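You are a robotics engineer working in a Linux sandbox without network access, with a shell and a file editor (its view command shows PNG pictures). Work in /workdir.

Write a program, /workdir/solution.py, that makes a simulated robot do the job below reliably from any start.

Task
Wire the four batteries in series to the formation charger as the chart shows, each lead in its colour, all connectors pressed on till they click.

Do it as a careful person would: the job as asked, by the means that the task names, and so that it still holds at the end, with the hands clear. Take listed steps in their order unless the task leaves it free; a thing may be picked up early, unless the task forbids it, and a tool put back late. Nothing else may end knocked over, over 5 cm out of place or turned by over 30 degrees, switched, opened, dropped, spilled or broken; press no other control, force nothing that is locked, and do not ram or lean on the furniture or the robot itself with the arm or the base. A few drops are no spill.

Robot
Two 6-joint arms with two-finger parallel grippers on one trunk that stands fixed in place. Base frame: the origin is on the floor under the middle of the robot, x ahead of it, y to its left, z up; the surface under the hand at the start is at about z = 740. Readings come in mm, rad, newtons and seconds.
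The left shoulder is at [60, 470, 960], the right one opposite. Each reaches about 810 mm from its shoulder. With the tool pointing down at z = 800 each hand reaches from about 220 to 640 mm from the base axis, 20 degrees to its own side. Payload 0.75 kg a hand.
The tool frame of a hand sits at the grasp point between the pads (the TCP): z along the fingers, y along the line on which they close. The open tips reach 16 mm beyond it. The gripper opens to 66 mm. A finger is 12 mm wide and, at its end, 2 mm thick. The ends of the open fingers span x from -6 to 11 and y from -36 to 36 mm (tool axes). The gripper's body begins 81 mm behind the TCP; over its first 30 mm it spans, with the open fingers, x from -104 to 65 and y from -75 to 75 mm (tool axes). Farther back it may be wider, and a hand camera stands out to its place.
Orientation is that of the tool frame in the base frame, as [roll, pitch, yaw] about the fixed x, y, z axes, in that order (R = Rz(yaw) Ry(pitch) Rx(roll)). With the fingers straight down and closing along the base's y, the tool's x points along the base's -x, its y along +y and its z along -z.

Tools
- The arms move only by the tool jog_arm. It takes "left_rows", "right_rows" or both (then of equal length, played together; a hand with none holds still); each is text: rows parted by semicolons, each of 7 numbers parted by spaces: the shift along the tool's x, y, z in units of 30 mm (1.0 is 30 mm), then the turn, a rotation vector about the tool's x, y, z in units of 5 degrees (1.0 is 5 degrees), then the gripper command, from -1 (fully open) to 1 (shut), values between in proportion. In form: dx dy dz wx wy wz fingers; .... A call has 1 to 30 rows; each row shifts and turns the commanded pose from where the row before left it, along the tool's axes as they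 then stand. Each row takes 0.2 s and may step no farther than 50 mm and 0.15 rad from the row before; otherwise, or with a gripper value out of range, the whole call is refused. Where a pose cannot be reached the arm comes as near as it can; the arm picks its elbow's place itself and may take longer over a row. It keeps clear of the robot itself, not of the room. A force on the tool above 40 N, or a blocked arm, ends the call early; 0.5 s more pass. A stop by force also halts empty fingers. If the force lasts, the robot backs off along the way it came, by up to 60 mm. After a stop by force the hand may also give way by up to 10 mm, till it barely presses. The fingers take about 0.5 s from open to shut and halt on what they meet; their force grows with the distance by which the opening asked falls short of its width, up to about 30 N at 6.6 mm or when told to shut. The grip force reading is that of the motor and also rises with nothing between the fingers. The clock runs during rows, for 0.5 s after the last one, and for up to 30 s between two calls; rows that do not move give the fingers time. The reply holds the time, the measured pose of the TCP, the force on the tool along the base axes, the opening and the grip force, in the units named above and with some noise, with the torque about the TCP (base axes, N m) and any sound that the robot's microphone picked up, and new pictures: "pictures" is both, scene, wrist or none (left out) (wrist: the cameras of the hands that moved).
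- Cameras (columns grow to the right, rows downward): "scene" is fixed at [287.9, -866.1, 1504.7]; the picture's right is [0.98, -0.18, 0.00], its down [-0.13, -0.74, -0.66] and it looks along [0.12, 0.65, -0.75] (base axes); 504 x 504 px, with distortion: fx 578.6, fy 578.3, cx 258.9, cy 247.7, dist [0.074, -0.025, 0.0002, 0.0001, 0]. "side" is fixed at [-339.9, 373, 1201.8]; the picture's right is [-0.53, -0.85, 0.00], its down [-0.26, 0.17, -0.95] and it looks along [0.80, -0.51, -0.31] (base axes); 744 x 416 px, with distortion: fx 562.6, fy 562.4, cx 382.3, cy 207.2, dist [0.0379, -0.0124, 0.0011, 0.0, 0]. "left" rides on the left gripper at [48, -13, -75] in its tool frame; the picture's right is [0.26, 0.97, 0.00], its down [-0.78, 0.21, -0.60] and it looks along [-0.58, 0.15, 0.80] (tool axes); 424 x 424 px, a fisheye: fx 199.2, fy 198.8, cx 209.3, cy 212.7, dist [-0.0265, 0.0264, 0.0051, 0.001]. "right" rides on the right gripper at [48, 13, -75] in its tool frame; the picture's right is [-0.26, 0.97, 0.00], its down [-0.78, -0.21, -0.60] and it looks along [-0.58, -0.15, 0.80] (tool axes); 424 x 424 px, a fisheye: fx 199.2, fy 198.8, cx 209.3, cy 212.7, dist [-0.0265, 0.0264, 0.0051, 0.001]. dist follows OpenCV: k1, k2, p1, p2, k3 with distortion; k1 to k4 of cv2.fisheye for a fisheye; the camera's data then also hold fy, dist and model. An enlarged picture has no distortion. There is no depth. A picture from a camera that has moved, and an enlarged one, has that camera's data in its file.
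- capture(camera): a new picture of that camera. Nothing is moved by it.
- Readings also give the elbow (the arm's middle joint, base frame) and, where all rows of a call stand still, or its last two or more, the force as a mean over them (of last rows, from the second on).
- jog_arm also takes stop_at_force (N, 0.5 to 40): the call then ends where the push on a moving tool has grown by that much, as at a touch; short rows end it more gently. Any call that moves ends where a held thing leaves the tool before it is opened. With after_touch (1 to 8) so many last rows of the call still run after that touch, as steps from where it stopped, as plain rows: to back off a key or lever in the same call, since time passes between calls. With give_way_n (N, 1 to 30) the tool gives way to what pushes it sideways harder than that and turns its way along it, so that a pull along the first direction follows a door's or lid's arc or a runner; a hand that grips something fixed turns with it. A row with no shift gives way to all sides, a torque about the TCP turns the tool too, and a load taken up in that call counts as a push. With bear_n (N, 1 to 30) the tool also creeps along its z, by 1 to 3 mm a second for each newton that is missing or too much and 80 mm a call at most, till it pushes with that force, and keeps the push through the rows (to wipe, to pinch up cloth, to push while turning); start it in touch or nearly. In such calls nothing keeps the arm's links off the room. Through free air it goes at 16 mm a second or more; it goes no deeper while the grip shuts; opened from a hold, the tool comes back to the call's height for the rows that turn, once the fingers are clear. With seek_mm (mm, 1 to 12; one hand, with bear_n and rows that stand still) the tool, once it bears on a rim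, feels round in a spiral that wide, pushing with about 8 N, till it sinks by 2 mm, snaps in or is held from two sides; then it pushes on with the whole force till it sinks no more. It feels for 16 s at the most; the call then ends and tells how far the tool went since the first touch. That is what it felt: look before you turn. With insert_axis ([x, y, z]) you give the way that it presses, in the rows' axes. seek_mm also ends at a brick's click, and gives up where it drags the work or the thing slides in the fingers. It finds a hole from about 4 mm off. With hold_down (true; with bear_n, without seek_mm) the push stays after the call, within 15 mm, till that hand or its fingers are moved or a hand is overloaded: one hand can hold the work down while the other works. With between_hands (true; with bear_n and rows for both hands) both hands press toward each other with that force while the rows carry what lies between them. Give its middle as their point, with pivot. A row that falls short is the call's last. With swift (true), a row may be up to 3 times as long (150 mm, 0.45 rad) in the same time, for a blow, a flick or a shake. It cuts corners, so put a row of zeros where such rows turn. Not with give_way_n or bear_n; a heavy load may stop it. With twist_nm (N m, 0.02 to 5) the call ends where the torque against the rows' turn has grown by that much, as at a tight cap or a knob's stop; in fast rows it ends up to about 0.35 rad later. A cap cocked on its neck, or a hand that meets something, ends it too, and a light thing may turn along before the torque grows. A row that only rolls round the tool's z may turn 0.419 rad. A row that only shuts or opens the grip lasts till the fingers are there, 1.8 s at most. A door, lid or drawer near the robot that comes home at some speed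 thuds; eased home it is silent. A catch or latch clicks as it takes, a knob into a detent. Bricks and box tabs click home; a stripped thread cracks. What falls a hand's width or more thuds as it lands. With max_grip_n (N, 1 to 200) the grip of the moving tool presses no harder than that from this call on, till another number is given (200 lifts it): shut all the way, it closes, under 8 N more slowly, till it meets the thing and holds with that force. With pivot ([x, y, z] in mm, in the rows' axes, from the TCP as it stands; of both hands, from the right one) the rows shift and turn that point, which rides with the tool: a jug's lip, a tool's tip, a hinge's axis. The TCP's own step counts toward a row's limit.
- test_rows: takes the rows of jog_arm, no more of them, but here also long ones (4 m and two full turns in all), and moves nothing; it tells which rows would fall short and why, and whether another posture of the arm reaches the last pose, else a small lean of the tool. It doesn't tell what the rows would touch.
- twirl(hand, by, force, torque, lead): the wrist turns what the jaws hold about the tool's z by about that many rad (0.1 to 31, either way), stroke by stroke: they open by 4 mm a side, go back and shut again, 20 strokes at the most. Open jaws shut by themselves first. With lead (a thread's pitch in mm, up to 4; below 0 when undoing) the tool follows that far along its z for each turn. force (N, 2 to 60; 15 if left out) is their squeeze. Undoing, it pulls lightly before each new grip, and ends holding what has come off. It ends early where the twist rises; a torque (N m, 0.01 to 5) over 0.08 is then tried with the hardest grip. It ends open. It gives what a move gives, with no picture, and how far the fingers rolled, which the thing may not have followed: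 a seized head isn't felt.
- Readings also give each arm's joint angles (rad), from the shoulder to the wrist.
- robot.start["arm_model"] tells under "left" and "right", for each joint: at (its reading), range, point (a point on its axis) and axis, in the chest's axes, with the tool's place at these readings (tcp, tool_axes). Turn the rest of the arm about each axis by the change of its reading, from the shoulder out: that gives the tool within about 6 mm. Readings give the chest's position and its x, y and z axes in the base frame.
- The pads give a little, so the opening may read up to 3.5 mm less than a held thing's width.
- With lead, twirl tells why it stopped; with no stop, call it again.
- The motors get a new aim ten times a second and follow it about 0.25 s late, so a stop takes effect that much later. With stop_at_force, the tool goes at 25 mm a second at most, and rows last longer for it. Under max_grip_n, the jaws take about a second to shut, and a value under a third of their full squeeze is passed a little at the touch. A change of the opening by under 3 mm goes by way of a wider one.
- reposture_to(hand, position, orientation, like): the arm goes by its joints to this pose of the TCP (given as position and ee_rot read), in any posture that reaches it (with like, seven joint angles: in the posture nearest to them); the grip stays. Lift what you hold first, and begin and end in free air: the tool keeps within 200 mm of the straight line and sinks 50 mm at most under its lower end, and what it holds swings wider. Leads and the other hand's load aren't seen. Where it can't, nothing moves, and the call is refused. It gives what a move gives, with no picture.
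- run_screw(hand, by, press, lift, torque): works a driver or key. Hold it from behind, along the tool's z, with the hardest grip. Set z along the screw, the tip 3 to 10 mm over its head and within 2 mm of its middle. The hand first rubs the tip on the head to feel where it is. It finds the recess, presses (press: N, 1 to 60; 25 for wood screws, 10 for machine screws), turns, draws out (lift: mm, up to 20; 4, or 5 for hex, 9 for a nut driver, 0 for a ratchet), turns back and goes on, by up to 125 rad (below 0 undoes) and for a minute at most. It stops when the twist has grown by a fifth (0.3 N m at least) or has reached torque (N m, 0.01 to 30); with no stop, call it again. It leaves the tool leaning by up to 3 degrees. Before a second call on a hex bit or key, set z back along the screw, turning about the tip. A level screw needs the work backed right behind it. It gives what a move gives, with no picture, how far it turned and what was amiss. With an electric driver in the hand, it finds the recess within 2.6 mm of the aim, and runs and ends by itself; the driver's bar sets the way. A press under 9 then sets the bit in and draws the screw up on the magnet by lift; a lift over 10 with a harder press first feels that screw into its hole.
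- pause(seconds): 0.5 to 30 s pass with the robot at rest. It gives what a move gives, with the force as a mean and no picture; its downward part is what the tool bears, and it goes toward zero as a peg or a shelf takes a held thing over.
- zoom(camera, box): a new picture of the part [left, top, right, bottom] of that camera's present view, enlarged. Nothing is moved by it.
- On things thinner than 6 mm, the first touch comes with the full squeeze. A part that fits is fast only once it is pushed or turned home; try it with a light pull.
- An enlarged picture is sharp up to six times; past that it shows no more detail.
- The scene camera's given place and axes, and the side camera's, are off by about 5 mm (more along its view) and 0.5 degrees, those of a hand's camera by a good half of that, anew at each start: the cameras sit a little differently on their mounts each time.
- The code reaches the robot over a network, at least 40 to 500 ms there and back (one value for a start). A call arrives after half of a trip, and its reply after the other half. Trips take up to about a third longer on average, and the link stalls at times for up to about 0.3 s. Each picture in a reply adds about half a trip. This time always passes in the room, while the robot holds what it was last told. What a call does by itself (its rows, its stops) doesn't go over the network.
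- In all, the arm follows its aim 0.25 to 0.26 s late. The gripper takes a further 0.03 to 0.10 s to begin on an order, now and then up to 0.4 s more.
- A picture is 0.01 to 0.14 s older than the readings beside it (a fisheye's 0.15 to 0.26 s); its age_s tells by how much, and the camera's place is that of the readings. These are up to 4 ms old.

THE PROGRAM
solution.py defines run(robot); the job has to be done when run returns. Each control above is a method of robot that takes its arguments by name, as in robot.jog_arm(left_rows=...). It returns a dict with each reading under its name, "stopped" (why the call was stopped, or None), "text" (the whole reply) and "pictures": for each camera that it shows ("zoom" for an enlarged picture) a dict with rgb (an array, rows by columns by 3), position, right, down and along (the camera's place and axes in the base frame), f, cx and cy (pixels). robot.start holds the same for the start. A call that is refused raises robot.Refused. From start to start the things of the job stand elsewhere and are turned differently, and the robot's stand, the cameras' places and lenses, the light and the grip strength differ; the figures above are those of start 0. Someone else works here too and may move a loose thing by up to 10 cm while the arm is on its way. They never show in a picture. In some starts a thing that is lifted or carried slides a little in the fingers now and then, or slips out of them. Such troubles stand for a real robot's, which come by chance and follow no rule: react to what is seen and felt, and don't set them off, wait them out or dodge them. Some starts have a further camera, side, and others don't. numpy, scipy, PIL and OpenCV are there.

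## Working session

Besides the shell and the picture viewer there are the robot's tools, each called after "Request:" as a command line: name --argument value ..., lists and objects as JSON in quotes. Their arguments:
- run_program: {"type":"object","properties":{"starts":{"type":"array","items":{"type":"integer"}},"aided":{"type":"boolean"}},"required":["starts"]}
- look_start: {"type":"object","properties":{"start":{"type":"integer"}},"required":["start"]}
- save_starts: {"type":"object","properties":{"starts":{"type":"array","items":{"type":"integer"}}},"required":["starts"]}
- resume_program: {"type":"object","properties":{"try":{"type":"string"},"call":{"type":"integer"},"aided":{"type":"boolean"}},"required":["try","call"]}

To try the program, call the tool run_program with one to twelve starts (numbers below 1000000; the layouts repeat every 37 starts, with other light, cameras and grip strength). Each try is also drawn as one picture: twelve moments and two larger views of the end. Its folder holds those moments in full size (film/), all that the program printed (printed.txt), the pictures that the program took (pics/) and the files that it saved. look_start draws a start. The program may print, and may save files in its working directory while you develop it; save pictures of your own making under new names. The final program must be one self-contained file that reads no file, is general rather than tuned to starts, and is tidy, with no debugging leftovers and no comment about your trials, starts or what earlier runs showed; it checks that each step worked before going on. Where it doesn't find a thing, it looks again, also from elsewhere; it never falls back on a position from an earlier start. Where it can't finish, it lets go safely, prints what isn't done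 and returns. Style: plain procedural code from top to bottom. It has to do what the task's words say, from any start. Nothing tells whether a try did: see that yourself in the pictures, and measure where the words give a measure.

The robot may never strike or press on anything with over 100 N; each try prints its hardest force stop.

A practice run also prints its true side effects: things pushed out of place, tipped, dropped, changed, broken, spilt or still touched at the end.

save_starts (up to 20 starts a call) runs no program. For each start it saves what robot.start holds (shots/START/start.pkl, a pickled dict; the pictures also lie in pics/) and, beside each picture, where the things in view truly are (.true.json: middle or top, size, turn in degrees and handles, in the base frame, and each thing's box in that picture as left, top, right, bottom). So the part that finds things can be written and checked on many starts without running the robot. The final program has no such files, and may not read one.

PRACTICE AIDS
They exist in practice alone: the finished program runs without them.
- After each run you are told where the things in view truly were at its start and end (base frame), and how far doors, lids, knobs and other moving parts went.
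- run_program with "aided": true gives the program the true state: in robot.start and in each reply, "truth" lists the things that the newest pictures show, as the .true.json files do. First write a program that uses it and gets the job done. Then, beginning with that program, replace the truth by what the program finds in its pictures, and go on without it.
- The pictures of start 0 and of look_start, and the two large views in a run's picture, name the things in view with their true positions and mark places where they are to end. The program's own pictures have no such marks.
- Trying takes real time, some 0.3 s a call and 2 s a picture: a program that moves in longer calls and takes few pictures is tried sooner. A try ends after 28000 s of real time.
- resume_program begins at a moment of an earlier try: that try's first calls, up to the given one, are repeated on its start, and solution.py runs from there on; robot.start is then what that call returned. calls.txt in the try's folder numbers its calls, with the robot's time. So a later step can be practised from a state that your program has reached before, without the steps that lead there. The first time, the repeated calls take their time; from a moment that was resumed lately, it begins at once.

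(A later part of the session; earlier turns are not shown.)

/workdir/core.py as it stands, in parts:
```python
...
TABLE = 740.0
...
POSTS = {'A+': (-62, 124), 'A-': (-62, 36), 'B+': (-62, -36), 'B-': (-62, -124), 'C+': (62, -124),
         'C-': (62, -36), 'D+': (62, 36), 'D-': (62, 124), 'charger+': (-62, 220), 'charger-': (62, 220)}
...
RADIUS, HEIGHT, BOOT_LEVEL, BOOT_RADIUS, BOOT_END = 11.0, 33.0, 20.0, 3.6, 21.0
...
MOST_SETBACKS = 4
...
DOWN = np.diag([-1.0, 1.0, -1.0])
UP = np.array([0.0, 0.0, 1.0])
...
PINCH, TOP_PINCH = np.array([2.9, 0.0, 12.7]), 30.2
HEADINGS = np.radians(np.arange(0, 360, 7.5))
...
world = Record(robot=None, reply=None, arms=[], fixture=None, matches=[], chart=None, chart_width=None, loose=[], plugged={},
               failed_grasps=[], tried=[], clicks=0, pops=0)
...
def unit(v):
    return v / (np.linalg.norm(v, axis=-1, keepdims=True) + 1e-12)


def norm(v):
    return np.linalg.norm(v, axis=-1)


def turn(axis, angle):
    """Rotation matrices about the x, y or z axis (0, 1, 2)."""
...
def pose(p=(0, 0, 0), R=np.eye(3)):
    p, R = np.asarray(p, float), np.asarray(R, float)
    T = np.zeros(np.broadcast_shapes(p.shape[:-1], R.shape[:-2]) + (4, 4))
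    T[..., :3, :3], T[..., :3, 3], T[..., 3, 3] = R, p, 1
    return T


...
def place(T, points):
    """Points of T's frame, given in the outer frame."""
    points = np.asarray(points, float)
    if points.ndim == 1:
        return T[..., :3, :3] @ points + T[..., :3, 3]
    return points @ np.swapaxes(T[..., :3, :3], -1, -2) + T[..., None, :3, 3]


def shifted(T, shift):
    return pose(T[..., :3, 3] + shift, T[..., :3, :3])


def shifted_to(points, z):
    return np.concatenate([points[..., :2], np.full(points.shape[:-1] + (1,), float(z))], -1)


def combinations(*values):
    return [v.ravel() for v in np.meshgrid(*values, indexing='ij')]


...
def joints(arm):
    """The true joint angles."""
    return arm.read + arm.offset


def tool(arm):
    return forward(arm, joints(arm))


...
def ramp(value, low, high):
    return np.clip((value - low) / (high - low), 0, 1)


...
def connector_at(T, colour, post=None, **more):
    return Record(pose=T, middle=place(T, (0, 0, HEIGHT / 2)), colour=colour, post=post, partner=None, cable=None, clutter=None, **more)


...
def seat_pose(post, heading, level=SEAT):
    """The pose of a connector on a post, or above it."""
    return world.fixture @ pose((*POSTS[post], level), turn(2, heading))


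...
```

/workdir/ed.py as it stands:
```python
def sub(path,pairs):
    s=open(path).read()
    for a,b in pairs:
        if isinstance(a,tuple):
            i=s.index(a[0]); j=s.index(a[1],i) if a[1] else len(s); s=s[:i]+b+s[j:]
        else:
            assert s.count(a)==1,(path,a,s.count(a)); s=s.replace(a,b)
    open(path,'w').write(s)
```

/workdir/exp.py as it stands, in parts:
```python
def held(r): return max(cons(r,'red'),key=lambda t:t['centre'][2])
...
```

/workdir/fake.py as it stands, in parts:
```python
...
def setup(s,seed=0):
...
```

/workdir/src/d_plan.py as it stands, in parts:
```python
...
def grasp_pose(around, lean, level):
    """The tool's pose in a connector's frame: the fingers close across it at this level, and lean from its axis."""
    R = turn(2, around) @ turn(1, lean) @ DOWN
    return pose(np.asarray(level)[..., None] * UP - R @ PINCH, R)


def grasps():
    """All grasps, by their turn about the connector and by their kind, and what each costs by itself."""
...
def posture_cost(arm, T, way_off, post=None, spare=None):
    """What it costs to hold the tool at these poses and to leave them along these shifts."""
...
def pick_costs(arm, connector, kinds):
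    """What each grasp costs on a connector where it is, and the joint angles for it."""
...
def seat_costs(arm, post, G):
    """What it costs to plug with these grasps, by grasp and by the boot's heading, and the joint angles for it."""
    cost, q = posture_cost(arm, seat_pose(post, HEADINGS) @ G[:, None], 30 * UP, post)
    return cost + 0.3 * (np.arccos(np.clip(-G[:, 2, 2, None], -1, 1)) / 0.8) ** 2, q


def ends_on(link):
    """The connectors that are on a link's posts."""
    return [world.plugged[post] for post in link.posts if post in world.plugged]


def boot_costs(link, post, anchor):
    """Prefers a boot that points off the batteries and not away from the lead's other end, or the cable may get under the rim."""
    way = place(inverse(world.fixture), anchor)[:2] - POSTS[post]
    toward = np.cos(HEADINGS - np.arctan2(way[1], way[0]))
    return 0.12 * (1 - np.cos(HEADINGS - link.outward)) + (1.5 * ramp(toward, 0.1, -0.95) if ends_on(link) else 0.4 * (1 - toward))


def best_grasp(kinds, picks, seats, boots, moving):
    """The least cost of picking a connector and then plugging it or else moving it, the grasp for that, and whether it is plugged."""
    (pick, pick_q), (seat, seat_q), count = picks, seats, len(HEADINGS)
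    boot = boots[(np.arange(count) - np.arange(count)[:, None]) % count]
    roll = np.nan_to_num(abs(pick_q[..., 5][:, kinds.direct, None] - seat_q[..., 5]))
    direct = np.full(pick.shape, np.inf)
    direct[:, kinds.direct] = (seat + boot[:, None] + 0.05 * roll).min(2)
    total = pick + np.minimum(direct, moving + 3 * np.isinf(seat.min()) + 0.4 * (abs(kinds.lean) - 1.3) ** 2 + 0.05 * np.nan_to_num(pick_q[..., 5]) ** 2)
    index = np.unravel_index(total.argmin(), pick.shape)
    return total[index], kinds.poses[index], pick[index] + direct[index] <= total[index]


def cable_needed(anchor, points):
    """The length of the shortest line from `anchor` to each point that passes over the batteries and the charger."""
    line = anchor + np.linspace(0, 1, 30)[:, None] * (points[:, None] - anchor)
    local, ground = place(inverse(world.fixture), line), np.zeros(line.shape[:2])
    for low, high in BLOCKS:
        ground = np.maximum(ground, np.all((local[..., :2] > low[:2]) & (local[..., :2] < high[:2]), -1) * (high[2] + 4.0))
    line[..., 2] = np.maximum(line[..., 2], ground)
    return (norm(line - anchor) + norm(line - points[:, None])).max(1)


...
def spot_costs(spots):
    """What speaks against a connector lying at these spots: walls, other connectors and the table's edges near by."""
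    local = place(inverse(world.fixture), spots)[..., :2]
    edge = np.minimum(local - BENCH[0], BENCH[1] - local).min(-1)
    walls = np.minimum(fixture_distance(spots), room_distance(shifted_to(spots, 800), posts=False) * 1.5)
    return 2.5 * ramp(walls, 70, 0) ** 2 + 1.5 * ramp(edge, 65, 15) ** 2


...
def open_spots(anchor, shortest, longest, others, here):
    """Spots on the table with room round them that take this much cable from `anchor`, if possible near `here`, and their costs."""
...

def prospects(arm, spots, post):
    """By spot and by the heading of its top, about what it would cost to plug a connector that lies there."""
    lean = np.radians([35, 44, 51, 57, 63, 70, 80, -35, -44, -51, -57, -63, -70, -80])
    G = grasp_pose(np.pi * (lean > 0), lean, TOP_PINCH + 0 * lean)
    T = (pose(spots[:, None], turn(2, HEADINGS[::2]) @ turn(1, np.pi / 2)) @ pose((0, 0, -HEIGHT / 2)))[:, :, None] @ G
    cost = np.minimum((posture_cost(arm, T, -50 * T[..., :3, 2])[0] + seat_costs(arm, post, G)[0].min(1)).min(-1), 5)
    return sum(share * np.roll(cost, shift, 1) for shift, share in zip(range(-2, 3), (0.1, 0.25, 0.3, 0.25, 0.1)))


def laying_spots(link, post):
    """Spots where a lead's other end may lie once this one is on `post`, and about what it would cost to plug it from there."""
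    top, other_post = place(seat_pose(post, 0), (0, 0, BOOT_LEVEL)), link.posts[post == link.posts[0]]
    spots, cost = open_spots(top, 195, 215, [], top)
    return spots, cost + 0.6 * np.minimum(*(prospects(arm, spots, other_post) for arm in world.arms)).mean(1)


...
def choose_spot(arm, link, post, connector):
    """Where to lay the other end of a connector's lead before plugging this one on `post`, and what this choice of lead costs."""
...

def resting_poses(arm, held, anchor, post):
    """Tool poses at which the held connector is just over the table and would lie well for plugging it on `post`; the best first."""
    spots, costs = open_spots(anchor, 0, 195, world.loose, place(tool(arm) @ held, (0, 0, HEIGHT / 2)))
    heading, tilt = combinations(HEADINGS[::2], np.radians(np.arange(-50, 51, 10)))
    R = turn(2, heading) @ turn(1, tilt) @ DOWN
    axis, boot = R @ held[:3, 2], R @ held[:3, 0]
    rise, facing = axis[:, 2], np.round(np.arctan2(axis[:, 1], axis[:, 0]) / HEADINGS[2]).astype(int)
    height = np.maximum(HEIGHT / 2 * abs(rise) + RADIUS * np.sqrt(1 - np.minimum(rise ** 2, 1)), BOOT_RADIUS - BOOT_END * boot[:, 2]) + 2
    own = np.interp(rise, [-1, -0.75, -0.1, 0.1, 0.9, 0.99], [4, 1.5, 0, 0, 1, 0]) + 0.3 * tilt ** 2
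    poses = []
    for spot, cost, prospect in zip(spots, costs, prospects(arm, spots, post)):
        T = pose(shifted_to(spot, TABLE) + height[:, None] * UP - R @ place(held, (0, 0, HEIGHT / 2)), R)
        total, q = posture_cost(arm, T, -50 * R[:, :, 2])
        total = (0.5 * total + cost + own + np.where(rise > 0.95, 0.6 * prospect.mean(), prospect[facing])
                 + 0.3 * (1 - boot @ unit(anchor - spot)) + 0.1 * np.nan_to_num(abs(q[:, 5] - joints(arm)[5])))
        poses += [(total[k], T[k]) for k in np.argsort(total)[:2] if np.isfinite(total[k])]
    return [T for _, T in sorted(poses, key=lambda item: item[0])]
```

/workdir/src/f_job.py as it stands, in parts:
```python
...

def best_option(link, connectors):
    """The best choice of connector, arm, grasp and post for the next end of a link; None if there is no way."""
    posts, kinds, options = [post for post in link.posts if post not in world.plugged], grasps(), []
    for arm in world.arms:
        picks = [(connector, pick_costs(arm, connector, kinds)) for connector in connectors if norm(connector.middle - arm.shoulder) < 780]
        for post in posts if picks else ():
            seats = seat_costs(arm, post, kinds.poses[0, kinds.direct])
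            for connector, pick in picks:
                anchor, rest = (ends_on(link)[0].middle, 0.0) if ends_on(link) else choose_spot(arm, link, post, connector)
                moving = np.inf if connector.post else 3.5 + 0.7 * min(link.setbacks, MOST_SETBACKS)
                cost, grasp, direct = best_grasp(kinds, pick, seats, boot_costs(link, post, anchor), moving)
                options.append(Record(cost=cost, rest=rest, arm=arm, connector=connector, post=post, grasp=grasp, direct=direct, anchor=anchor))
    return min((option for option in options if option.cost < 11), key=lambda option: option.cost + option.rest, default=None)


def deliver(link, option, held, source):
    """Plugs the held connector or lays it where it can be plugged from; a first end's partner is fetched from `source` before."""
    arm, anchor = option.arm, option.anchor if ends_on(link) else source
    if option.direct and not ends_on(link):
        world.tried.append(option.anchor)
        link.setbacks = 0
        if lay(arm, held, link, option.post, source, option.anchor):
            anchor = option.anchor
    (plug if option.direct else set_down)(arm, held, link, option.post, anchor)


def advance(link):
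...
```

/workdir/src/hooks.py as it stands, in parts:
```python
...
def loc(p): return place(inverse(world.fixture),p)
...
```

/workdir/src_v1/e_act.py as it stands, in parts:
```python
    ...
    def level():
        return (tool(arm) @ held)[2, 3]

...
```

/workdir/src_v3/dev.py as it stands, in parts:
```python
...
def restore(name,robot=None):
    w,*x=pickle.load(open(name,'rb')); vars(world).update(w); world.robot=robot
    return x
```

```bash
cd /workdir && python3 - <<'E'
from ed import sub
sub('src/d_plan.py',[
(("def best_grasp(","def cable_needed("),'''def plugging_costs(kinds, pick_q, seats, boots):
    """What it costs to plug a connector once it is picked, by grasp."""
    (seat, seat_q), count = seats, len(HEADINGS)
    boot = boots[(np.arange(count) - np.arange(count)[:, None]) % count]
    roll = np.nan_to_num(abs(pick_q[..., 5][:, kinds.direct, None] - seat_q[..., 5]))
    cost = np.full(pick_q.shape[:2], np.inf)
    cost[:, kinds.direct] = (seat + boot[:, None] + 0.05 * roll).min(2)
    return cost


'''),
(("def prospects(","def laying_spots("),'''def lying_poses(spots):
    """By spot and by the heading of its top, the pose of a connector that lies there with its x axis down."""
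    return pose(spots[:, None], turn(2, HEADINGS[::2]) @ turn(1, np.pi / 2)) @ pose((0, 0, -HEIGHT / 2))


def prospects(spots, post):
    """By spot and by the heading of its top, about what it would cost to plug a connector that lies there."""
    lean = np.radians(np.outer([1, -1], [35, 44, 51, 57, 63, 70, 80, 90, 110, 130]).ravel())
    G = grasp_pose(np.pi * (lean > 0), lean, np.where(abs(lean) < 1.5, TOP_PINCH, 11))
    T, cost = lying_poses(spots)[:, :, None] @ G, 7
    for arm in world.arms:
        plugging = np.minimum(seat_costs(arm, post, G)[0].min(1), 4)
        cost = np.minimum(cost, (posture_cost(arm, T, -50 * T[..., :3, 2])[0] + plugging).min(-1))
    return sum(share * np.roll(cost, shift, 1) for shift, share in zip(range(-2, 3), (0.1, 0.25, 0.3, 0.25, 0.1)))


'''),
("cost + 0.6 * np.minimum(*(prospects(arm, spots, other_post) for arm in world.arms)).mean(1)","cost + 0.6 * prospects(spots, other_post).mean(1)"),
(("def resting_poses(",None),'''def resting_spots(connector, anchor, post):
    """Spots to which a connector may be moved, and by spot and heading what it would cost to plug it on `post` from there."""
    spots, cost = open_spots(anchor, 0, 200, [other for other in world.loose if other is not connector], connector.middle)
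    return spots, cost[:, None] + prospects(spots, post)


def moving_costs(arm, kinds, pick_q, resting):
    """By grasp, what it costs to lay a picked connector down anew and to plug it from there."""
    spots, costs = resting
    best = np.argsort(costs.ravel())[:40]
    T = shifted(lying_poses(spots).reshape(-1, 1, 4, 4)[best] @ grasp_pose(np.pi * (kinds.lean > 0), kinds.lean, kinds.level), 2 * UP)
    cost, q = posture_cost(arm, T, -50 * T[..., :3, 2])
    cost = costs.ravel()[best, None] + 0.5 * cost + 0.15 * np.nan_to_num(abs(pick_q[:, None, :, 5] - q[..., 5]))
    return np.minimum(cost.min(1), 5 + 0.4 * (abs(kinds.lean) - 1.3) ** 2)


def resting_poses(arm, held, anchor, post):
    """Tool poses at which the held connector is just over the table and would lie well for plugging it on `post`; the best first."""
    heading, tilt = combinations(HEADINGS[::2], np.radians(np.arange(-50, 51, 10)))
    R = turn(2, heading) @ turn(1, tilt) @ DOWN
    axis, boot = R @ held[:3, 2], R @ held[:3, 0]
    rise, facing = axis[:, 2], np.round(np.arctan2(axis[:, 1], axis[:, 0]) / HEADINGS[2]).astype(int)
    height = np.maximum(HEIGHT / 2 * abs(rise) + RADIUS * np.sqrt(1 - np.minimum(rise ** 2, 1)), BOOT_RADIUS - BOOT_END * boot[:, 2]) + 2
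    own = np.interp(rise, [-1, -0.75, -0.1, 0.1, 0.9, 0.99], [4, 1.5, 0, 0, 1, 0]) + 0.3 * tilt ** 2
    poses = []
    for spot, costs in zip(*resting_spots(connector_at(tool(arm) @ held, None), anchor, post)):
        T = pose(shifted_to(spot, TABLE) + height[:, None] * UP - R @ place(held, (0, 0, HEIGHT / 2)), R)
        total, q = posture_cost(arm, T, -50 * R[:, :, 2])
        total = (0.5 * total + own + np.where(rise > 0.95, costs.min() + 0.5, costs[facing])
                 + 0.3 * (1 - boot @ unit(anchor - spot)) + 0.1 * np.nan_to_num(abs(q[:, 5] - joints(arm)[5])))
        poses += [(total[k], T[k]) for k in np.argsort(total)[:2] if np.isfinite(total[k])]
    return [T for _, T in sorted(poses, key=lambda item: item[0])]


'''),
])
sub('src/f_job.py',[
(("def best_option(","def deliver("),'''def best_option(link, connectors):
    """The best choice of connector, arm, grasp and post for the next end of a link; None if there is no way.

    A connector is plugged directly if that can be done well, or else it is first laid down anew.
    """
    posts, kinds, options = [post for post in link.posts if post not in world.plugged], grasps(), []
    for arm in world.arms:
        picks = [(connector, *pick_costs(arm, connector, kinds)) for connector in connectors if norm(connector.middle - arm.shoulder) < 780]
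        for post in posts if picks else ():
            seats = seat_costs(arm, post, kinds.poses[0, kinds.direct])
            for connector, pick, q in picks:
                anchor, rest = (ends_on(link)[0].middle, 0.0) if ends_on(link) else choose_spot(arm, link, post, connector)
                options.append(Record(arm=arm, connector=connector, post=post, anchor=anchor, rest=rest, direct=True, pick=pick, q=q,
                                      costs=pick + plugging_costs(kinds, q, seats, boot_costs(link, post, anchor))))
    extra = 2.0 + 0.7 * min(link.setbacks, MOST_SETBACKS)
    if all(option.costs.min() > extra + 1 for option in options):
        for option in [Record(**vars(option)) for option in options if option.connector.post is None and np.isfinite(option.pick.min())]:
            resting = resting_spots(option.connector, option.anchor if ends_on(link) else option.connector.middle, option.post)
            option.costs, option.direct = option.pick + extra + moving_costs(option.arm, kinds, option.q, resting), False
            options.append(option)
    for option in options:
        option.cost, option.grasp = option.costs.min(), kinds.poses.reshape(-1, 4, 4)[option.costs.argmin()]
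    return min((option for option in options if option.cost < 13), key=lambda option: option.cost + option.rest, default=None)


''')])
E
./build.sh; (OMP_NUM_THREADS=1 python3 fake.py v 11 > /tmp/f0.txt & OMP_NUM_THREADS=1 python3 fake.py v 27 > /tmp/f27.txt; wait; cat /tmp/f0.txt /tmp/f27.txt)
```

```text
== 11 [525, -100] done 5 moves 3 replugs 0 fails 0 55s
best_option 0.30+1.76 left (64.0,416.0,756.0) tilt 0 top@0 boot@107/0 charger- lean -24 s 11.0 off 0.0 around -165  
lay True [-141.  371.]->[-23. 375.] top 1043 near src 1 end off 9 rows 30 
plug charger- boot 98 
best_option 6.59+0.00 left (-20.2,374.0,751.0) tilt 90 top@-81 boot@9/76 D- lean 112 s 11.0 off 0.0 around 15 MOVE 
resting_poses (147.0,365.0,761.2) tilt 132 top@135 boot@157/46 
best_option 6.11+0.00 left (146.9,364.9,761.2) tilt 132 top@135 boot@157/46 D- lean 70 s 8.0 off 0.0 around 15 MOVE 
resting_poses (147.0,365.0,755.7) tilt 100 top@135 boot@-168/72 
best_option 0.91+0.00 left (146.9,365.1,755.5) tilt 100 top@135 boot@-168/72 D- lean 44 s 11.0 off 0.0 around 15  
plug D- boot 150 
best_option 0.16+0.91 left (-151.0,317.0,756.0) tilt 0 top@0 boot@25/0 charger+ lean 0 s 11.0 off 0.0 around 172  
lay True [ 54. 361.]->[-103.  385.] top 1058 near src 3 end off 3 rows 41 
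plug charger+ boot 112 
best_option 1.71+0.00 left (-98.5,375.3,751.0) tilt 90 top@-80 boot@10/81 A+ lean -90 s 11.0 off 0.0 around -165  
plug A+ boot 165 
best_option 0.37+2.29 right (54.0,-228.0,756.0) tilt 0 top@0 boot@3/0 C- lean -24 s 11.0 off 0.0 around 30  
lay True [-150. -274.]->[  57. -215.] top 1044 near src 1 end off 7 rows 43 
plug C- boot -53 
best_option 4.49+0.00 right (58.2,-204.0,751.0) tilt 90 top@179 boot@89/43 D+ lean 70 s 30.2 off 0.0 around -60 MOVE 
resting_poses (137.0,-195.0,753.0) tilt 90 top@-135 boot@135/30 
best_option 1.45+0.00 right (136.9,-195.0,752.9) tilt 90 top@-135 boot@135/30 D+ lean -51 s 30.2 off 0.0 around 120  
plug D+ boot -38 
best_option 0.14+0.79 right (54.0,-339.0,756.0) tilt 0 top@0 boot@111/0 B+ lean 0 s 11.0 off 0.0 around -158  
lay True [-150. -385.]->[-123. -215.] top 1046 near src 1 end off 6 rows 42 
plug B+ boot -128 
best_option 2.23+0.00 right (-117.8,-204.6,751.0) tilt 90 top@-2 boot@88/2 A- lean -63 s 30.2 off 0.0 around -83  
plug A- boot -158 
best_option 0.03+0.62 right (-142.0,-328.0,756.0) tilt 0 top@0 boot@-81/0 B- lean 0 s 11.0 off 0.0 around 158  
lay True [  63. -283.]->[ -63. -295.] top 1057 near src 3 end off 3 rows 31 
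plug B- boot -83 
best_option 1.91+0.00 right (-50.8,-270.7,751.0) tilt 90 top@87 boot@177/34 C+ lean 70 s 30.2 off 0.0 around 53  
plug C+ boot -142 
== 27 [525, 0] done 5 moves 4 replugs 2 fails 0 51s
best_option 0.32+1.90 left (64.0,416.0,756.0) tilt 0 top@0 boot@-92/0 charger- lean -12 s 11.0 off 0.0 around -158  
lay True [-142.  372.]->[-23. 375.] top 1045 near src 1 end off 9 rows 45 
plug charger- boot 112 
best_option 1.84+0.00 left (-28.7,353.2,751.0) tilt 90 top@147 boot@-123/59 D- lean 44 s 30.2 off 0.0 around 38  
plug D- boot 135 
best_option 0.11+0.84 left (54.0,361.0,756.0) tilt 0 top@0 boot@128/0 charger+ lean 12 s 11.0 off 0.0 around -0  
lay True [-151.  317.]->[-103.  385.] top 1045 near src 1 end off 8 rows 26 
plug charger+ boot 112 
best_option 1.41+0.00 left (-91.3,351.7,751.0) tilt 90 top@140 boot@-130/-10 A+ lean 70 s 8.0 off 0.0 around 112  
plug A+ boot 105 
best_option 0.45+3.00 right (54.0,-229.0,756.0) tilt 0 top@0 boot@-98/0 C- lean 35 s 11.0 off 0.0 around -15  
lay True [-152. -274.]->[  57. -215.] top 1051 near src 1 end off 9 rows 36 
plug C- boot -98 
best_option 7.27+0.00 right (55.1,-202.1,751.0) tilt 90 top@105 boot@15/3 D+ lean -90 s 5.5 off 0.0 around 82 MOVE 
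resting_poses (167.0,-175.0,761.0) tilt 130 top@-135 boot@130/-6 
best_option 8.15+0.00 right (166.8,-174.9,760.9) tilt 130 top@-135 boot@130/-6 D+ lean -90 s 5.5 off 0.0 around 90 MOVE 
resting_poses (167.0,-175.0,761.0) tilt 130 top@-135 boot@135/-0 
best_option 8.87+0.00 right (166.9,-175.1,760.8) tilt 130 top@-135 boot@135/0 D+ lean -90 s 5.5 off 0.0 around 98 MOVE 
resting_poses (167.0,-175.0,761.0) tilt 130 top@-135 boot@140/6 
best_option 9.59+0.00 right (166.9,-175.1,760.8) tilt 130 top@-135 boot@140/6 D+ lean 90 s 5.5 off 0.0 around -75 MOVE 
resting_poses (167.0,-175.0,761.0) tilt 130 top@-135 boot@145/11 
best_option 0.38+4.71 right (62.0,-36.0,846.5) tilt 0 top@0 boot@-98/0 C- lean 35 s 11.0 off 0.0 around -15  
lay True [ 167. -175.]->[  97. -215.] top 1180 near src 7 end off 4 rows 32 
plug C- boot -98 
replug REPLUG 
best_option NONE 
lay True [  97. -215.]->[  57. -215.] top 1185 near src 2 end off 4 rows 29 
plug C- boot -98 
replug REPLUG 
best_option 3.97+0.00 right (61.0,-187.1,751.0) tilt 90 top@-177 boot@93/23 D+ lean -63 s 30.2 off 0.0 around 98  
plug D+ boot -30 
best_option 0.16+0.79 right (53.0,-339.0,756.0) tilt 0 top@0 boot@135/0 B+ lean -12 s 11.0 off 0.0 around 158  
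lay True [-151. -383.]->[-123. -215.] top 1058 near src 5 end off 4 rows 38 
plug B+ boot -128 
best_option 2.31+0.00 right (-107.7,-212.5,751.0) tilt 90 top@109 boot@19/34 A- lean 70 s 30.2 off 0.0 around -67  
plug A- boot -112 
best_option 0.70+0.82 right (-43.0,-184.0,756.0) tilt 0 top@0 boot@-169/0 B- lean 0 s 30.2 off 0.0 around 53  
lay True [  82. -172.]->[-113. -285.] top 1068 near src 5 end off 6 rows 37 
plug B- boot -112 
best_option 1.63+0.00 right (-116.9,-266.6,751.0) tilt 90 top@34 boot@124/-2 C+ lean -70 s 5.5 off 0.0 around -83  
plug C+ boot 165 
```

```bash
cd /workdir && cat > r7.py <<'E'
import sys; sys.argv=['x','q']
__name__='x'; exec(open('fake.py').read())
def show(s,first,post,xy,top,arm,others):
    setup(s); arm=world.arms[arm]
    end=connector_at(seat_pose(first,0),'x',first); world.plugged[first]=end
    c=connector_at(pose(place(world.fixture,(*xy,751)),turn(2,np.radians(top))@turn(1,np.pi/2)@turn(2,np.pi/2))@pose((0,0,-16.5)),'x')
    world.loose=[c]+[connector_at(pose(place(world.fixture,(*o,740))),'y') for o in others]
    spots,costs=resting_spots(c,end.middle,post); kinds=grasps()
    for sp,co in zip(spots,costs): print(loc(sp)[:2].round(),' '.join(f'{v:3.1f}' for v in co))
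    pick,q=pick_costs(arm,c,kinds); mv=moving_costs(arm,kinds,q,(spots,costs))
    for k in range(len(kinds.lean)):
        if np.isfinite(pick[:,k].min()) and kinds.level[k] in (5.5,11,30.2): a=pick[:,k].argmin(); print(f'lean {np.degrees(kinds.lean[k]):.0f} s {kinds.level[k]} around {np.degrees(HEADINGS[a]):.0f} pick {pick[a,k]:.2f} move {mv[a,k]:.2f} q {q[a,k].round(2)}')
    return arm,c,spots
arm,c,spots=show(27,'C-','D+',(55,-202),105,1,[(53,-339),(-151,-383),(-43,-184),(82,-172)][:2])
show(11,'charger-','D-',(-20,374),-81,0,[(54,361),(-151,317)])
E
OMP_NUM_THREADS=1 python3 r7.py
```

```text
[ 167. -175.] 6.9 6.2 5.7 5.7 6.2 6.8 7.1 7.1 7.1 7.1 7.1 7.1 6.5 4.9 3.0 2.1 3.1 5.0 6.5 7.1 7.1 7.1 7.1 7.1
[ 167. -135.] 7.1 7.1 7.1 7.1 7.1 7.1 7.1 7.1 7.1 7.1 7.1 7.1 7.1 7.1 7.1 7.1 7.1 7.1 7.1 7.1 7.1 7.1 7.1 7.1
[167. -95.] 7.2 7.2 7.2 7.2 7.2 7.2 7.2 7.2 7.2 7.2 7.2 7.2 7.2 7.2 7.2 7.2 7.2 7.2 7.2 7.2 7.2 7.2 7.2 7.2
[ 197. -115.] 7.2 7.2 7.2 7.2 7.2 7.2 7.2 7.2 7.2 7.2 7.2 7.2 7.2 7.2 7.2 7.2 7.2 7.2 7.2 7.2 7.2 7.2 7.2 7.2
[167. -55.] 7.2 7.2 7.2 7.2 7.2 7.2 7.2 7.2 7.2 7.2 7.2 7.2 7.2 7.2 7.2 7.2 7.2 7.2 7.2 7.2 7.2 7.2 7.2 7.2
[197. -75.] 7.2 7.2 7.2 7.2 7.2 7.2 7.2 7.2 7.2 7.2 7.2 7.2 7.2 7.2 7.2 7.2 7.2 7.2 7.2 7.2 7.2 7.2 7.2 7.2
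[167. -15.] 7.2 7.2 7.2 7.2 7.2 7.2 7.2 7.2 7.2 7.2 7.2 7.2 7.2 7.2 7.2 7.2 7.2 7.2 7.2 7.2 7.2 7.2 7.2 7.2
[197. -35.] 7.2 7.2 7.2 7.2 7.2 7.2 7.2 7.2 7.2 7.2 7.2 7.2 7.2 7.2 7.2 7.2 7.2 7.2 7.2 7.2 7.2 7.2 7.2 7.2
[197.   5.] 7.3 7.3 7.3 7.3 7.3 7.3 7.3 7.3 7.3 7.3 7.3 7.3 7.3 7.3 7.3 7.3 7.3 7.3 7.3 7.3 7.3 7.3 7.3 7.3
[167.  25.] 7.3 7.3 7.3 7.3 7.3 7.3 7.3 7.3 7.3 7.3 7.3 7.3 7.3 7.3 7.3 7.3 7.3 7.3 7.3 7.3 7.3 7.3 7.3 7.3
[197.  45.] 7.3 7.3 7.3 7.3 7.3 7.3 7.3 7.3 7.3 7.3 7.3 7.3 7.3 7.3 7.3 7.3 7.3 7.3 7.3 7.3 7.3 7.3 7.3 7.3
[167.  65.] 7.3 7.3 7.3 7.3 7.3 7.3 7.3 7.3 7.3 7.3 7.3 7.3 7.3 7.3 7.3 7.3 7.3 7.3 7.3 7.3 7.3 7.3 7.3 7.3
[ 137. -195.] 6.6 5.8 5.0 4.9 5.5 6.3 7.0 7.3 7.3 7.3 7.3 6.8 5.4 3.6 2.0 1.2 1.7 3.2 5.2 6.7 7.3 7.3 7.3 7.1
[167. 105.] 7.3 7.3 7.3 7.3 7.3 7.3 7.3 7.3 7.3 7.3 7.3 7.3 7.3 7.3 7.3 7.3 7.3 7.3 7.3 7.3 7.3 7.3 7.3 7.3
lean 90 s 5.5 around 82 pick 0.38 move 5.03 q [ 0.46  0.96  1.02 -0.03  1.03  1.79]
lean 100 s 5.5 around 82 pick 0.25 move 5.08 q [0.4  0.95 1.07 0.19 0.98 1.6 ]
lean 112 s 5.5 around 82 pick 0.30 move 5.16 q [0.32 0.96 1.09 0.45 0.99 1.37]
lean 125 s 5.5 around 82 pick 0.46 move 5.07 q [0.24 1.02 1.06 0.71 1.07 1.16]
lean -80 s 5.5 around 262 pick 0.60 move 5.00 q [ 0.54  1.01  0.93 -0.23  1.13 -1.2 ]
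lean -80 s 30.2 around 262 pick 2.69 move 5.00 q [ 0.58  1.05  0.86 -0.22  1.17 -1.16]
lean -90 s 5.5 around 262 pick 0.26 move 5.03 q [ 0.47  0.97  1.01 -0.03  1.03 -1.35]
lean -90 s 30.2 around 270 pick 1.25 move 5.03 q [ 0.5   1.13  0.67 -0.    1.34 -1.33]
lean -100 s 5.5 around 262 pick 0.25 move 5.08 q [ 0.41  0.95  1.06  0.19  0.98 -1.53]
lean -112 s 5.5 around 262 pick 0.30 move 5.17 q [ 0.33  0.96  1.09  0.45  0.99 -1.76]
lean -125 s 5.5 around 262 pick 0.45 move 5.08 q [ 0.25  1.01  1.06  0.71  1.07 -1.98]
[147. 365.] 6.3 6.9 7.2 7.2 7.2 6.6 5.0 3.1 1.4 0.9 1.8 3.6 5.4 6.7 7.2 7.2 7.2 6.9 6.3 5.4 4.7 4.4 4.7 5.5
[167. 335.] 7.2 7.2 7.2 7.2 7.2 7.2 6.6 4.9 3.6 3.6 4.9 6.5 7.2 7.2 7.2 7.2 7.2 7.2 6.9 6.3 5.7 5.7 6.2 6.9
[167. 295.] 7.2 7.2 7.2 7.2 7.2 7.2 6.6 5.7 5.4 5.7 6.6 7.2 7.2 7.2 7.2 7.2 7.2 7.2 7.2 7.2 7.2 7.2 7.2 7.2
[167. 255.] 7.2 7.2 7.2 7.2 7.2 7.2 7.2 7.2 7.2 7.2 7.2 7.2 7.2 7.2 7.2 7.2 7.2 7.2 7.2 7.2 7.2 7.2 7.2 7.2
[197. 315.] 7.2 7.2 7.2 7.2 7.2 7.2 7.2 6.6 5.7 5.4 5.7 6.6 7.2 7.2 7.2 7.2 7.2 7.2 7.2 7.2 7.2 7.2 7.2 7.2
[197. 275.] 7.2 7.2 7.2 7.2 7.2 7.2 7.2 7.2 7.2 7.2 7.2 7.2 7.2 7.2 7.2 7.2 7.2 7.2 7.2 7.2 7.2 7.2 7.2 7.2
[167. 215.] 7.2 7.2 7.2 7.2 7.2 7.2 7.2 7.2 7.2 7.2 7.2 7.2 7.2 7.2 7.2 7.2 7.2 7.2 7.2 7.2 7.2 7.2 7.2 7.2
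[197. 235.] 7.3 7.3 7.3 7.3 7.3 7.3 7.3 7.3 7.3 7.3 7.3 7.3 7.3 7.3 7.3 7.3 7.3 7.3 7.3 7.3 7.3 7.3 7.3 7.3
[167. 175.] 7.3 7.3 7.3 7.3 7.3 7.3 7.3 7.3 7.3 7.3 7.3 7.3 7.3 7.3 7.3 7.3 7.3 7.3 7.3 7.3 7.3 7.3 7.3 7.3
[197. 195.] 7.3 7.3 7.3 7.3 7.3 7.3 7.3 7.3 7.3 7.3 7.3 7.3 7.3 7.3 7.3 7.3 7.3 7.3 7.3 7.3 7.3 7.3 7.3 7.3
[167. 135.] 7.3 7.3 7.3 7.3 7.3 7.3 7.3 7.3 7.3 7.3 7.3 7.3 7.3 7.3 7.3 7.3 7.3 7.3 7.3 7.3 7.3 7.3 7.3 7.3
[197. 155.] 7.3 7.3 7.3 7.3 7.3 7.3 7.3 7.3 7.3 7.3 7.3 7.3 7.3 7.3 7.3 7.3 7.3 7.3 7.3 7.3 7.3 7.3 7.3 7.3
[167.  95.] 7.3 7.3 7.3 7.3 7.3 7.3 7.3 7.3 7.3 7.3 7.3 7.3 7.3 7.3 7.3 7.3 7.3 7.3 7.3 7.3 7.3 7.3 7.3 7.3
[197. 115.] 7.3 7.3 7.3 7.3 7.3 7.3 7.3 7.3 7.3 7.3 7.3 7.3 7.3 7.3 7.3 7.3 7.3 7.3 7.3 7.3 7.3 7.3 7.3 7.3
lean 90 s 5.5 around 90 pick 0.25 move 5.03 q [0.39 0.71 1.52 0.   0.91 2.12]
lean 90 s 11.0 around 112 pick 2.36 move 5.03 q [ 0.5   0.6   1.83 -0.56  0.46  2.7 ]
lean 90 s 30.2 around 98 pick 1.62 move 5.03 q [ 0.47  0.69  1.57 -0.11  0.78  2.27]
lean 100 s 5.5 around 98 pick 0.24 move 5.08 q [0.35 0.62 1.73 0.16 0.6  1.94]
lean 100 s 30.2 around 105 pick 1.20 move 5.08 q [0.43 0.61 1.78 0.01 0.44 2.13]
lean 112 s 5.5 around 90 pick 0.27 move 4.54 q [0.24 0.66 1.7  0.56 0.71 1.55]
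lean 112 s 30.2 around 105 pick 1.85 move 4.73 q [0.34 0.6  1.86 0.69 0.34 1.4 ]
lean -80 s 5.5 around 278 pick 0.25 move 5.00 q [ 0.5   0.73  1.51 -0.27  0.93 -0.74]
lean -90 s 5.5 around 270 pick 0.24 move 5.03 q [ 0.4   0.72  1.5   0.    0.92 -1.01]
lean -90 s 11.0 around 292 pick 1.58 move 5.03 q [ 0.51  0.61  1.81 -0.55  0.47 -0.43]
lean -90 s 30.2 around 270 pick 0.96 move 5.03 q [ 0.44  0.76  1.42  0.    0.96 -0.97]
lean -100 s 5.5 around 278 pick 0.24 move 5.08 q [ 0.36  0.63  1.72  0.15  0.61 -1.18]
lean -100 s 30.2 around 278 pick 0.88 move 5.08 q [ 0.41  0.66  1.65  0.13  0.63 -1.11]
lean -112 s 5.5 around 270 pick 0.27 move 4.56 q [ 0.25  0.66  1.69  0.55  0.71 -1.58]
lean -112 s 11.0 around 285 pick 1.78 move 4.62 q [ 0.31  0.58  1.89  0.73  0.35 -1.8 ]
lean -112 s 30.2 around 285 pick 1.75 move 4.79 q [ 0.35  0.6   1.85  0.67  0.35 -1.7 ]
lean -125 s 5.5 around 270 pick 0.33 move 4.54 q [ 0.16  0.68  1.76  0.94  0.74 -1.99]
lean -125 s 11.0 around 285 pick 1.60 move 4.62 q [ 0.21  0.62  1.94  1.35  0.49 -2.49]
```

```bash
cd /workdir && python3 - <<'E'
from ed import sub
sub('src/d_plan.py',[
('''"""What speaks against a connector lying at these spots: walls, other connectors and the table's edges near by."""''','''"""What speaks against a connector lying at these spots: walls and the table's edges near by, and a long reach."""'''),
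("    return 2.5 * ramp(walls, 70, 0) ** 2 + 1.5 * ramp(edge, 65, 15) ** 2\n",
"    reach = np.min([norm((spots - arm.shoulder)[:, :2]) for arm in world.arms], axis=0)\n    return 2.5 * ramp(walls, 70, 0) ** 2 + 1.5 * ramp(edge, 65, 15) ** 2 + 3 * ramp(reach, 570, 720)\n")])
E
./build.sh; OMP_NUM_THREADS=1 python3 r7.py | cut -c1-120 | grep -v '^lean'; (OMP_NUM_THREADS=1 python3 fake.py v 11 > /tmp/f0.txt & OMP_NUM_THREADS=1 python3 fake.py v 27 > /tmp/f27.txt; wait; cat /tmp/f0.txt /tmp/f27.txt)
```

```text
[  37. -195.] 7.8 7.8 7.8 7.8 7.8 7.8 7.8 7.8 7.8 7.8 7.8 7.3 6.3 5.6 5.5 6.3 7.3 7.7 7.8 7.8 7.8 7.8 7.8 7.8
[  67. -215.] 8.3 8.3 8.3 8.3 8.3 8.3 8.3 8.1 7.6 6.9 6.5 6.8 7.5 8.1 8.3 8.3 8.3 7.8 6.9 6.6 6.9 7.8 8.3 8.3
[  17. -225.] 5.5 5.5 5.5 5.5 5.5 5.5 5.5 5.5 5.5 5.6 5.3 4.5 4.0 3.7 3.5 3.2 2.6 2.1 2.1 2.2 2.6 3.5 4.5 5.3
[  -3. -195.] 8.3 7.9 7.0 6.3 5.9 5.9 5.9 5.9 5.9 6.3 7.1 7.4 6.9 5.8 4.4 3.6 3.0 2.5 2.4 2.4 2.9 4.2 5.9 7.6
[ 107. -205.] 8.0 7.1 6.4 6.0 6.3 7.1 8.0 8.7 9.0 9.0 8.8 8.3 7.3 5.9 4.6 3.6 3.6 4.9 6.7 8.3 9.0 9.0 9.0 8.7
[  47. -245.] 6.2 6.2 6.2 6.2 6.2 6.2 6.2 6.2 6.2 6.2 5.9 5.1 4.2 3.5 3.2 3.0 2.8 2.7 2.8 3.2 4.2 5.3 6.1 6.3
[ 137. -185.] 9.1 8.4 7.6 7.1 7.5 8.3 9.0 9.3 9.3 9.3 9.3 9.3 8.7 7.2 5.3 3.7 3.7 5.2 7.1 8.7 9.3 9.3 9.3 9.3
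[ -23. -225.] 6.3 6.6 6.6 6.6 6.6 6.6 6.6 6.6 6.6 6.6 6.3 5.5 4.9 4.6 4.5 4.3 3.7 3.2 3.2 3.1 3.2 3.6 4.5 5.5
[ 157. -155.] 9.7 9.5 9.1 8.9 9.1 9.5 9.7 9.7 9.7 9.7 9.7 9.7 9.7 9.1 7.5 6.2 6.3 7.5 9.1 9.7 9.7 9.7 9.7 9.7
[  87. -245.] 6.8 6.8 6.8 6.8 6.8 6.8 7.0 7.1 7.1 7.0 6.9 6.5 5.8 4.8 3.9 3.5 3.4 3.7 4.7 5.9 6.8 7.1 6.9 6.8
[ -43. -195.] 8.3 8.0 7.3 6.9 6.9 6.9 6.9 6.9 6.9 7.3 7.9 7.8 7.2 6.2 5.2 4.6 4.0 3.5 3.4 3.4 3.4 4.1 5.8 7.4
[ 137. -125.] 10.0 10.0 10.0 10.0 10.0 10.0 10.0 10.0 10.0 10.0 10.0 10.0 10.0 10.0 10.0 10.0 10.0 10.0 10.0 10.0 10.0 1
[ 177. -125.] 10.1 10.1 10.1 10.1 10.1 10.1 10.1 10.1 10.1 10.1 10.1 10.1 10.1 10.1 10.1 10.1 10.1 10.1 10.1 10.1 10.1 1
[-123.  -35.] 7.2 7.2 7.5 8.2 9.1 9.9 9.6 8.1 6.3 4.6 3.8 3.7 3.7 3.8 4.1 4.9 6.4 8.2 9.6 9.9 9.1 8.2 7.5 7.2
[-13. 365.] 7.6 7.6 7.6 7.6 7.6 7.6 7.6 7.6 7.6 7.6 7.6 7.6 7.6 7.6 7.6 7.6 7.6 7.6 7.6 7.6 7.6 7.6 7.6 7.6
[ 17. 385.] 6.1 5.2 4.3 3.2 2.4 1.9 2.0 2.6 3.6 4.6 5.3 5.5 5.4 5.5 5.5 5.5 5.4 5.4 5.7 6.4 7.3 7.9 7.7 6.9
[107. 375.] 6.7 7.5 8.1 8.4 7.7 6.2 4.2 2.6 2.3 3.2 4.2 5.3 6.2 7.1 8.0 8.4 8.1 7.4 6.5 5.8 5.4 5.4 5.5 5.9
[-43. 345.] 8.5 7.9 7.0 6.7 6.9 7.6 7.6 6.3 5.2 5.3 6.4 7.9 8.5 8.2 7.5 6.9 6.9 7.5 8.2 8.5 8.5 8.5 8.5 8.5
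[137. 355.] 8.5 8.6 8.6 8.6 8.6 8.0 6.4 4.4 2.8 2.9 4.5 6.4 8.0 8.6 8.6 8.6 8.6 8.4 7.7 6.8 6.2 6.3 7.1 7.9
[ 77. 395.] 7.4 6.8 6.0 5.4 4.6 3.6 2.7 2.3 2.3 2.5 3.2 4.1 5.0 5.6 5.7 5.7 5.7 5.7 5.7 5.7 5.7 6.0 6.8 7.4
[-43. 385.] 6.0 6.7 7.6 8.4 8.7 8.1 6.6 4.7 3.2 2.8 3.0 3.3 4.3 5.8 7.4 8.4 8.7 8.7 8.7 8.4 7.7 6.8 6.0 5.7
[-13. 405.] 5.2 3.6 2.7 2.5 2.4 2.4 2.4 2.4 3.1 4.6 6.5 8.1 8.4 7.7 6.8 6.0 5.7 5.7 5.8 6.2 7.0 7.9 8.0 6.9
[ 17. 345.] 8.9 8.9 8.9 8.9 8.8 8.6 8.4 7.6 6.9 6.9 7.4 8.4 8.9 8.8 8.5 8.5 8.5 8.5 8.0 7.2 6.8 7.2 8.0 8.7
[ 37. 415.] 6.0 5.7 5.0 4.1 3.2 2.8 2.7 2.7 2.7 3.1 3.7 3.9 3.8 3.9 4.4 5.2 5.8 6.0 6.0 6.0 6.0 6.0 6.0 6.0
[157. 325.] 9.2 9.2 9.2 9.2 9.2 9.2 8.6 6.9 5.7 5.7 7.0 8.6 9.2 9.2 9.2 9.2 9.2 9.2 8.9 8.4 8.0 8.1 8.6 9.1
[ 47. 365.] 9.0 9.3 9.3 9.3 8.7 7.1 5.2 3.6 3.0 3.3 4.3 5.9 7.6 8.8 9.3 9.3 9.3 9.3 9.3 9.0 8.3 7.7 7.7 8.3
[-73. 365.] 6.1 4.8 3.7 3.1 2.9 2.9 2.9 2.9 3.4 4.0 4.3 4.1 3.9 4.3 5.2 6.0 6.3 6.3 6.3 6.3 6.7 7.2 7.5 7.3
[107. 415.] 6.3 6.3 6.3 6.4 6.2 5.4 4.4 3.4 3.0 3.0 3.2 3.3 3.5 3.9 4.7 5.6 6.3 6.5 6.5 6.4 6.3 6.3 6.3 6.3
== 11 [525, -100] done 5 moves 2 replugs 0 fails 0 74s
best_option 0.30+1.76 left (64.0,416.0,756.0) tilt 0 top@0 boot@107/0 charger- lean -24 s 11.0 off 0.0 around -165  
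lay True [-141.  371.]->[-23. 375.] top 1043 near src 1 end off 9 rows 30 
plug charger- boot 98 
best_option 4.41+0.00 left (-20.2,374.0,751.0) tilt 90 top@-81 boot@9/76 D- lean -80 s 11.0 off 0.0 around -165 MOVE 
resting_poses (-13.0,365.0,753.0) tilt 90 top@75 boot@165/75 
best_option 0.62+0.00 left (-13.1,365.0,753.0) tilt 90 top@75 boot@165/75 D- lean 44 s 11.0 off 0.0 around 15  
plug D- boot 150 
best_option 0.16+0.91 left (-151.0,317.0,756.0) tilt 0 top@0 boot@25/0 charger+ lean 0 s 11.0 off 0.0 around 172  
lay True [ 54. 361.]->[-103.  385.] top 1055 near src 3 end off 5 rows 41 
plug charger+ boot 112 
best_option 1.37+0.00 left (-111.4,368.5,751.0) tilt 90 top@-134 boot@-44/42 A+ lean 44 s 30.2 off 0.0 around 53  
plug A+ boot 150 
best_option 0.44+2.20 right (54.0,-228.0,756.0) tilt 0 top@0 boot@3/0 C- lean -24 s 11.0 off 0.0 around 30  
lay True [-150. -274.]->[  17. -215.] top 1044 near src 1 end off 8 rows 41 
plug C- boot -53 
best_option 4.43+0.00 right (19.7,-204.2,751.0) tilt 90 top@179 boot@89/43 D+ lean 90 s 5.5 off 0.0 around -60 MOVE 
resting_poses (47.0,-195.0,755.7) tilt 100 top@-105 boot@171/30 
best_option 1.57+0.00 right (46.9,-195.0,755.7) tilt 100 top@-105 boot@171/30 D+ lean 51 s 30.2 off 0.0 around -53  
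plug D+ boot -112 
best_option 0.14+0.79 right (54.0,-339.0,756.0) tilt 0 top@0 boot@111/0 B+ lean 0 s 11.0 off 0.0 around -158  
lay True [-150. -385.]->[-123. -215.] top 1047 near src 1 end off 6 rows 42 
plug B+ boot -128 
best_option 2.23+0.00 right (-117.8,-204.6,751.0) tilt 90 top@-2 boot@88/2 A- lean -63 s 30.2 off 0.0 around -83  
plug A- boot -158 
best_option 0.03+0.62 right (-142.0,-328.0,756.0) tilt 0 top@0 boot@-81/0 B- lean 0 s 11.0 off 0.0 around 158  
lay True [  63. -283.]->[ -63. -295.] top 1057 near src 3 end off 3 rows 31 
plug B- boot -83 
best_option 1.91+0.00 right (-50.8,-270.7,751.0) tilt 90 top@87 boot@177/34 C+ lean 70 s 30.2 off 0.0 around 53  
plug C+ boot -142 
== 27 [525, 0] done 5 moves 1 replugs 0 fails 0 58s
best_option 0.32+1.90 left (64.0,416.0,756.0) tilt 0 top@0 boot@-92/0 charger- lean -12 s 11.0 off 0.0 around -158  
lay True [-142.  372.]->[-23. 375.] top 1045 near src 1 end off 9 rows 45 
plug charger- boot 112 
best_option 1.84+0.00 left (-28.7,353.2,751.0) tilt 90 top@147 boot@-123/59 D- lean 44 s 30.2 off 0.0 around 38  
plug D- boot 135 
best_option 0.11+0.84 left (54.0,361.0,756.0) tilt 0 top@0 boot@128/0 charger+ lean 12 s 11.0 off 0.0 around -0  
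lay True [-151.  317.]->[-103.  385.] top 1045 near src 1 end off 8 rows 26 
plug charger+ boot 112 
best_option 1.41+0.00 left (-91.3,351.7,751.0) tilt 90 top@140 boot@-130/-10 A+ lean 70 s 8.0 off 0.0 around 112  
plug A+ boot 105 
best_option 0.45+2.51 right (54.0,-229.0,756.0) tilt 0 top@0 boot@-98/0 C- lean 35 s 11.0 off 0.0 around -15  
lay True [-152. -274.]->[  37. -215.] top 1051 near src 1 end off 9 rows 35 
plug C- boot -98 
best_option 5.42+0.00 right (36.0,-202.2,751.0) tilt 90 top@105 boot@15/3 D+ lean 100 s 8.0 off 0.0 around -90 MOVE 
resting_poses (27.0,-205.0,755.7) tilt 100 top@-90 boot@-180/0 
best_option 1.53+0.00 right (26.8,-205.0,755.7) tilt 100 top@-90 boot@-180/0 D+ lean 51 s 30.2 off 0.0 around -90  
plug D+ boot -60 
best_option 0.16+0.79 right (53.0,-339.0,756.0) tilt 0 top@0 boot@135/0 B+ lean -12 s 11.0 off 0.0 around 158  
lay True [-151. -383.]->[-123. -215.] top 1052 near src 2 end off 7 rows 38 
plug B+ boot -128 
best_option 2.04+0.00 right (-121.2,-219.9,751.0) tilt 90 top@94 boot@4/33 A- lean -70 s 30.2 off 0.0 around 112  
plug A- boot -112 
best_option 0.70+0.82 right (-43.0,-184.0,756.0) tilt 0 top@0 boot@-169/0 B- lean 0 s 30.2 off 0.0 around 53  
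lay True [  82. -172.]->[-113. -285.] top 1057 near src 3 end off 5 rows 37 
plug B- boot -112 
best_option 0.71+0.00 right (-120.5,-267.4,751.0) tilt 90 top@170 boot@80/89 C+ lean 44 s 11.0 off 0.0 around -0  
plug C+ boot -98 
```

```bash
cd /workdir && python3 - <<'E'
from ed import sub
sub('src/d_plan.py',[
("def prospects(spots, post):","def prospects(spots, post, spare=None):"),
("(posture_cost(arm, T, -50 * T[..., :3, 2])[0] + plugging)","(posture_cost(arm, T, -50 * T[..., :3, 2], spare=spare)[0] + plugging)"),
("cost[:, None] + prospects(spots, post)\n","cost[:, None] + prospects(spots, post, connector)\n"),
("def moving_costs(arm, kinds, pick_q, resting):","def moving_costs(arm, connector, kinds, pick_q, anchor, post):"),
("    spots, costs = resting\n","    spots, costs = resting_spots(connector, anchor, post)\n"),
("    cost, q = posture_cost(arm, T, -50 * T[..., :3, 2])\n    cost = costs.ravel()","    cost, q = posture_cost(arm, T, -50 * T[..., :3, 2], spare=connector)\n    cost = costs.ravel()"),
])
sub('src/f_job.py',[
('''            resting = resting_spots(option.connector, option.anchor if ends_on(link) else option.connector.middle, option.post)
            option.costs, option.direct = option.pick + extra + moving_costs(option.arm, kinds, option.q, resting), False
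''','''            anchor, option.direct = option.anchor if ends_on(link) else option.connector.middle, False
            option.costs = option.pick + extra + moving_costs(option.arm, option.connector, kinds, option.q, anchor, option.post)
''')])
E
./build.sh; ls runs/022_start*/ -d; ls runs/022_start33 | head -60; cat > r8.py <<'E'
exec(open('vis.py').read())
import collections
for d in sorted(glob.glob('runs/022_start*')):
    out=[]
    for f in sorted(glob.glob(d+'/*_find_*.pkl')):
        V,T=restore(f)
        for v in V: v.arm=[a for a in world.arms if a.name==v.arm.name][0]
        M=[m for m in map(match_posts,V) if m]
        c=collections.Counter(n for m in M for k in m.marks for n,p in POSTS.items() if p==tuple(k[:2]))
        out.append((sum(c[p] for p in c if p not in world.plugged),{p:c[p] for p in c if p in world.plugged}))
    print(d,sum(o[0] for o in out),[o[1] for o in out if o[1]])
E
python3 r8.py
```

```text
runs/022_start0/
runs/022_start1/
runs/022_start10/
runs/022_start2/
runs/022_start3/
runs/022_start5/
runs/022_start8/
runs/022_start9/
runs/022_start0 59 [{'charger-': 1, 'C-': 1}]
runs/022_start1 476 [{'charger-': 1}, {'charger-': 1}, {'charger-': 1, 'C+': 1}, {'charger-': 2, 'C+': 1}, {'charger-': 1}, {'charger-': 1, 'C+': 1}, {'charger-': 2, 'C+': 1}, {'charger+': 1}, {'charger-': 1}, {'charger-': 2}, {'charger+': 1}]
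runs/022_start10 42 []
runs/022_start2 95 []
runs/022_start3 247 []
runs/022_start5 263 [{'C-': 1}, {'C-': 1}, {'C-': 1}, {'C+': 1, 'C-': 1}, {'C+': 1, 'C-': 1}, {'C+': 1, 'C-': 1}, {'C-': 1}, {'C-': 1}, {'C-': 1}, {'C-': 1}, {'C-': 1}, {'C-': 1}, {'C+': 1, 'C-': 1}, {'C+': 1, 'C-': 1}, {'C+': 1, 'C-': 1}, {'C+': 1, 'C-': 1}, {'C+': 1, 'C-': 1}, {'C+': 1, 'C-': 1}, {'C-': 1}, {'C-': 1}, {'C-': 1}, {'C+': 1, 'C-': 1}, {'C+': 1, 'C-': 1}, {'C+': 1, 'C-': 1}]
runs/022_start8 84 [{'charger-': 1}]
runs/022_start9 94 [{'charger-': 1}, {'charger-': 1}, {'charger+': 1, 'charger-': 1}]ls: cannot access 'runs/022_start33': No such file or directory
```

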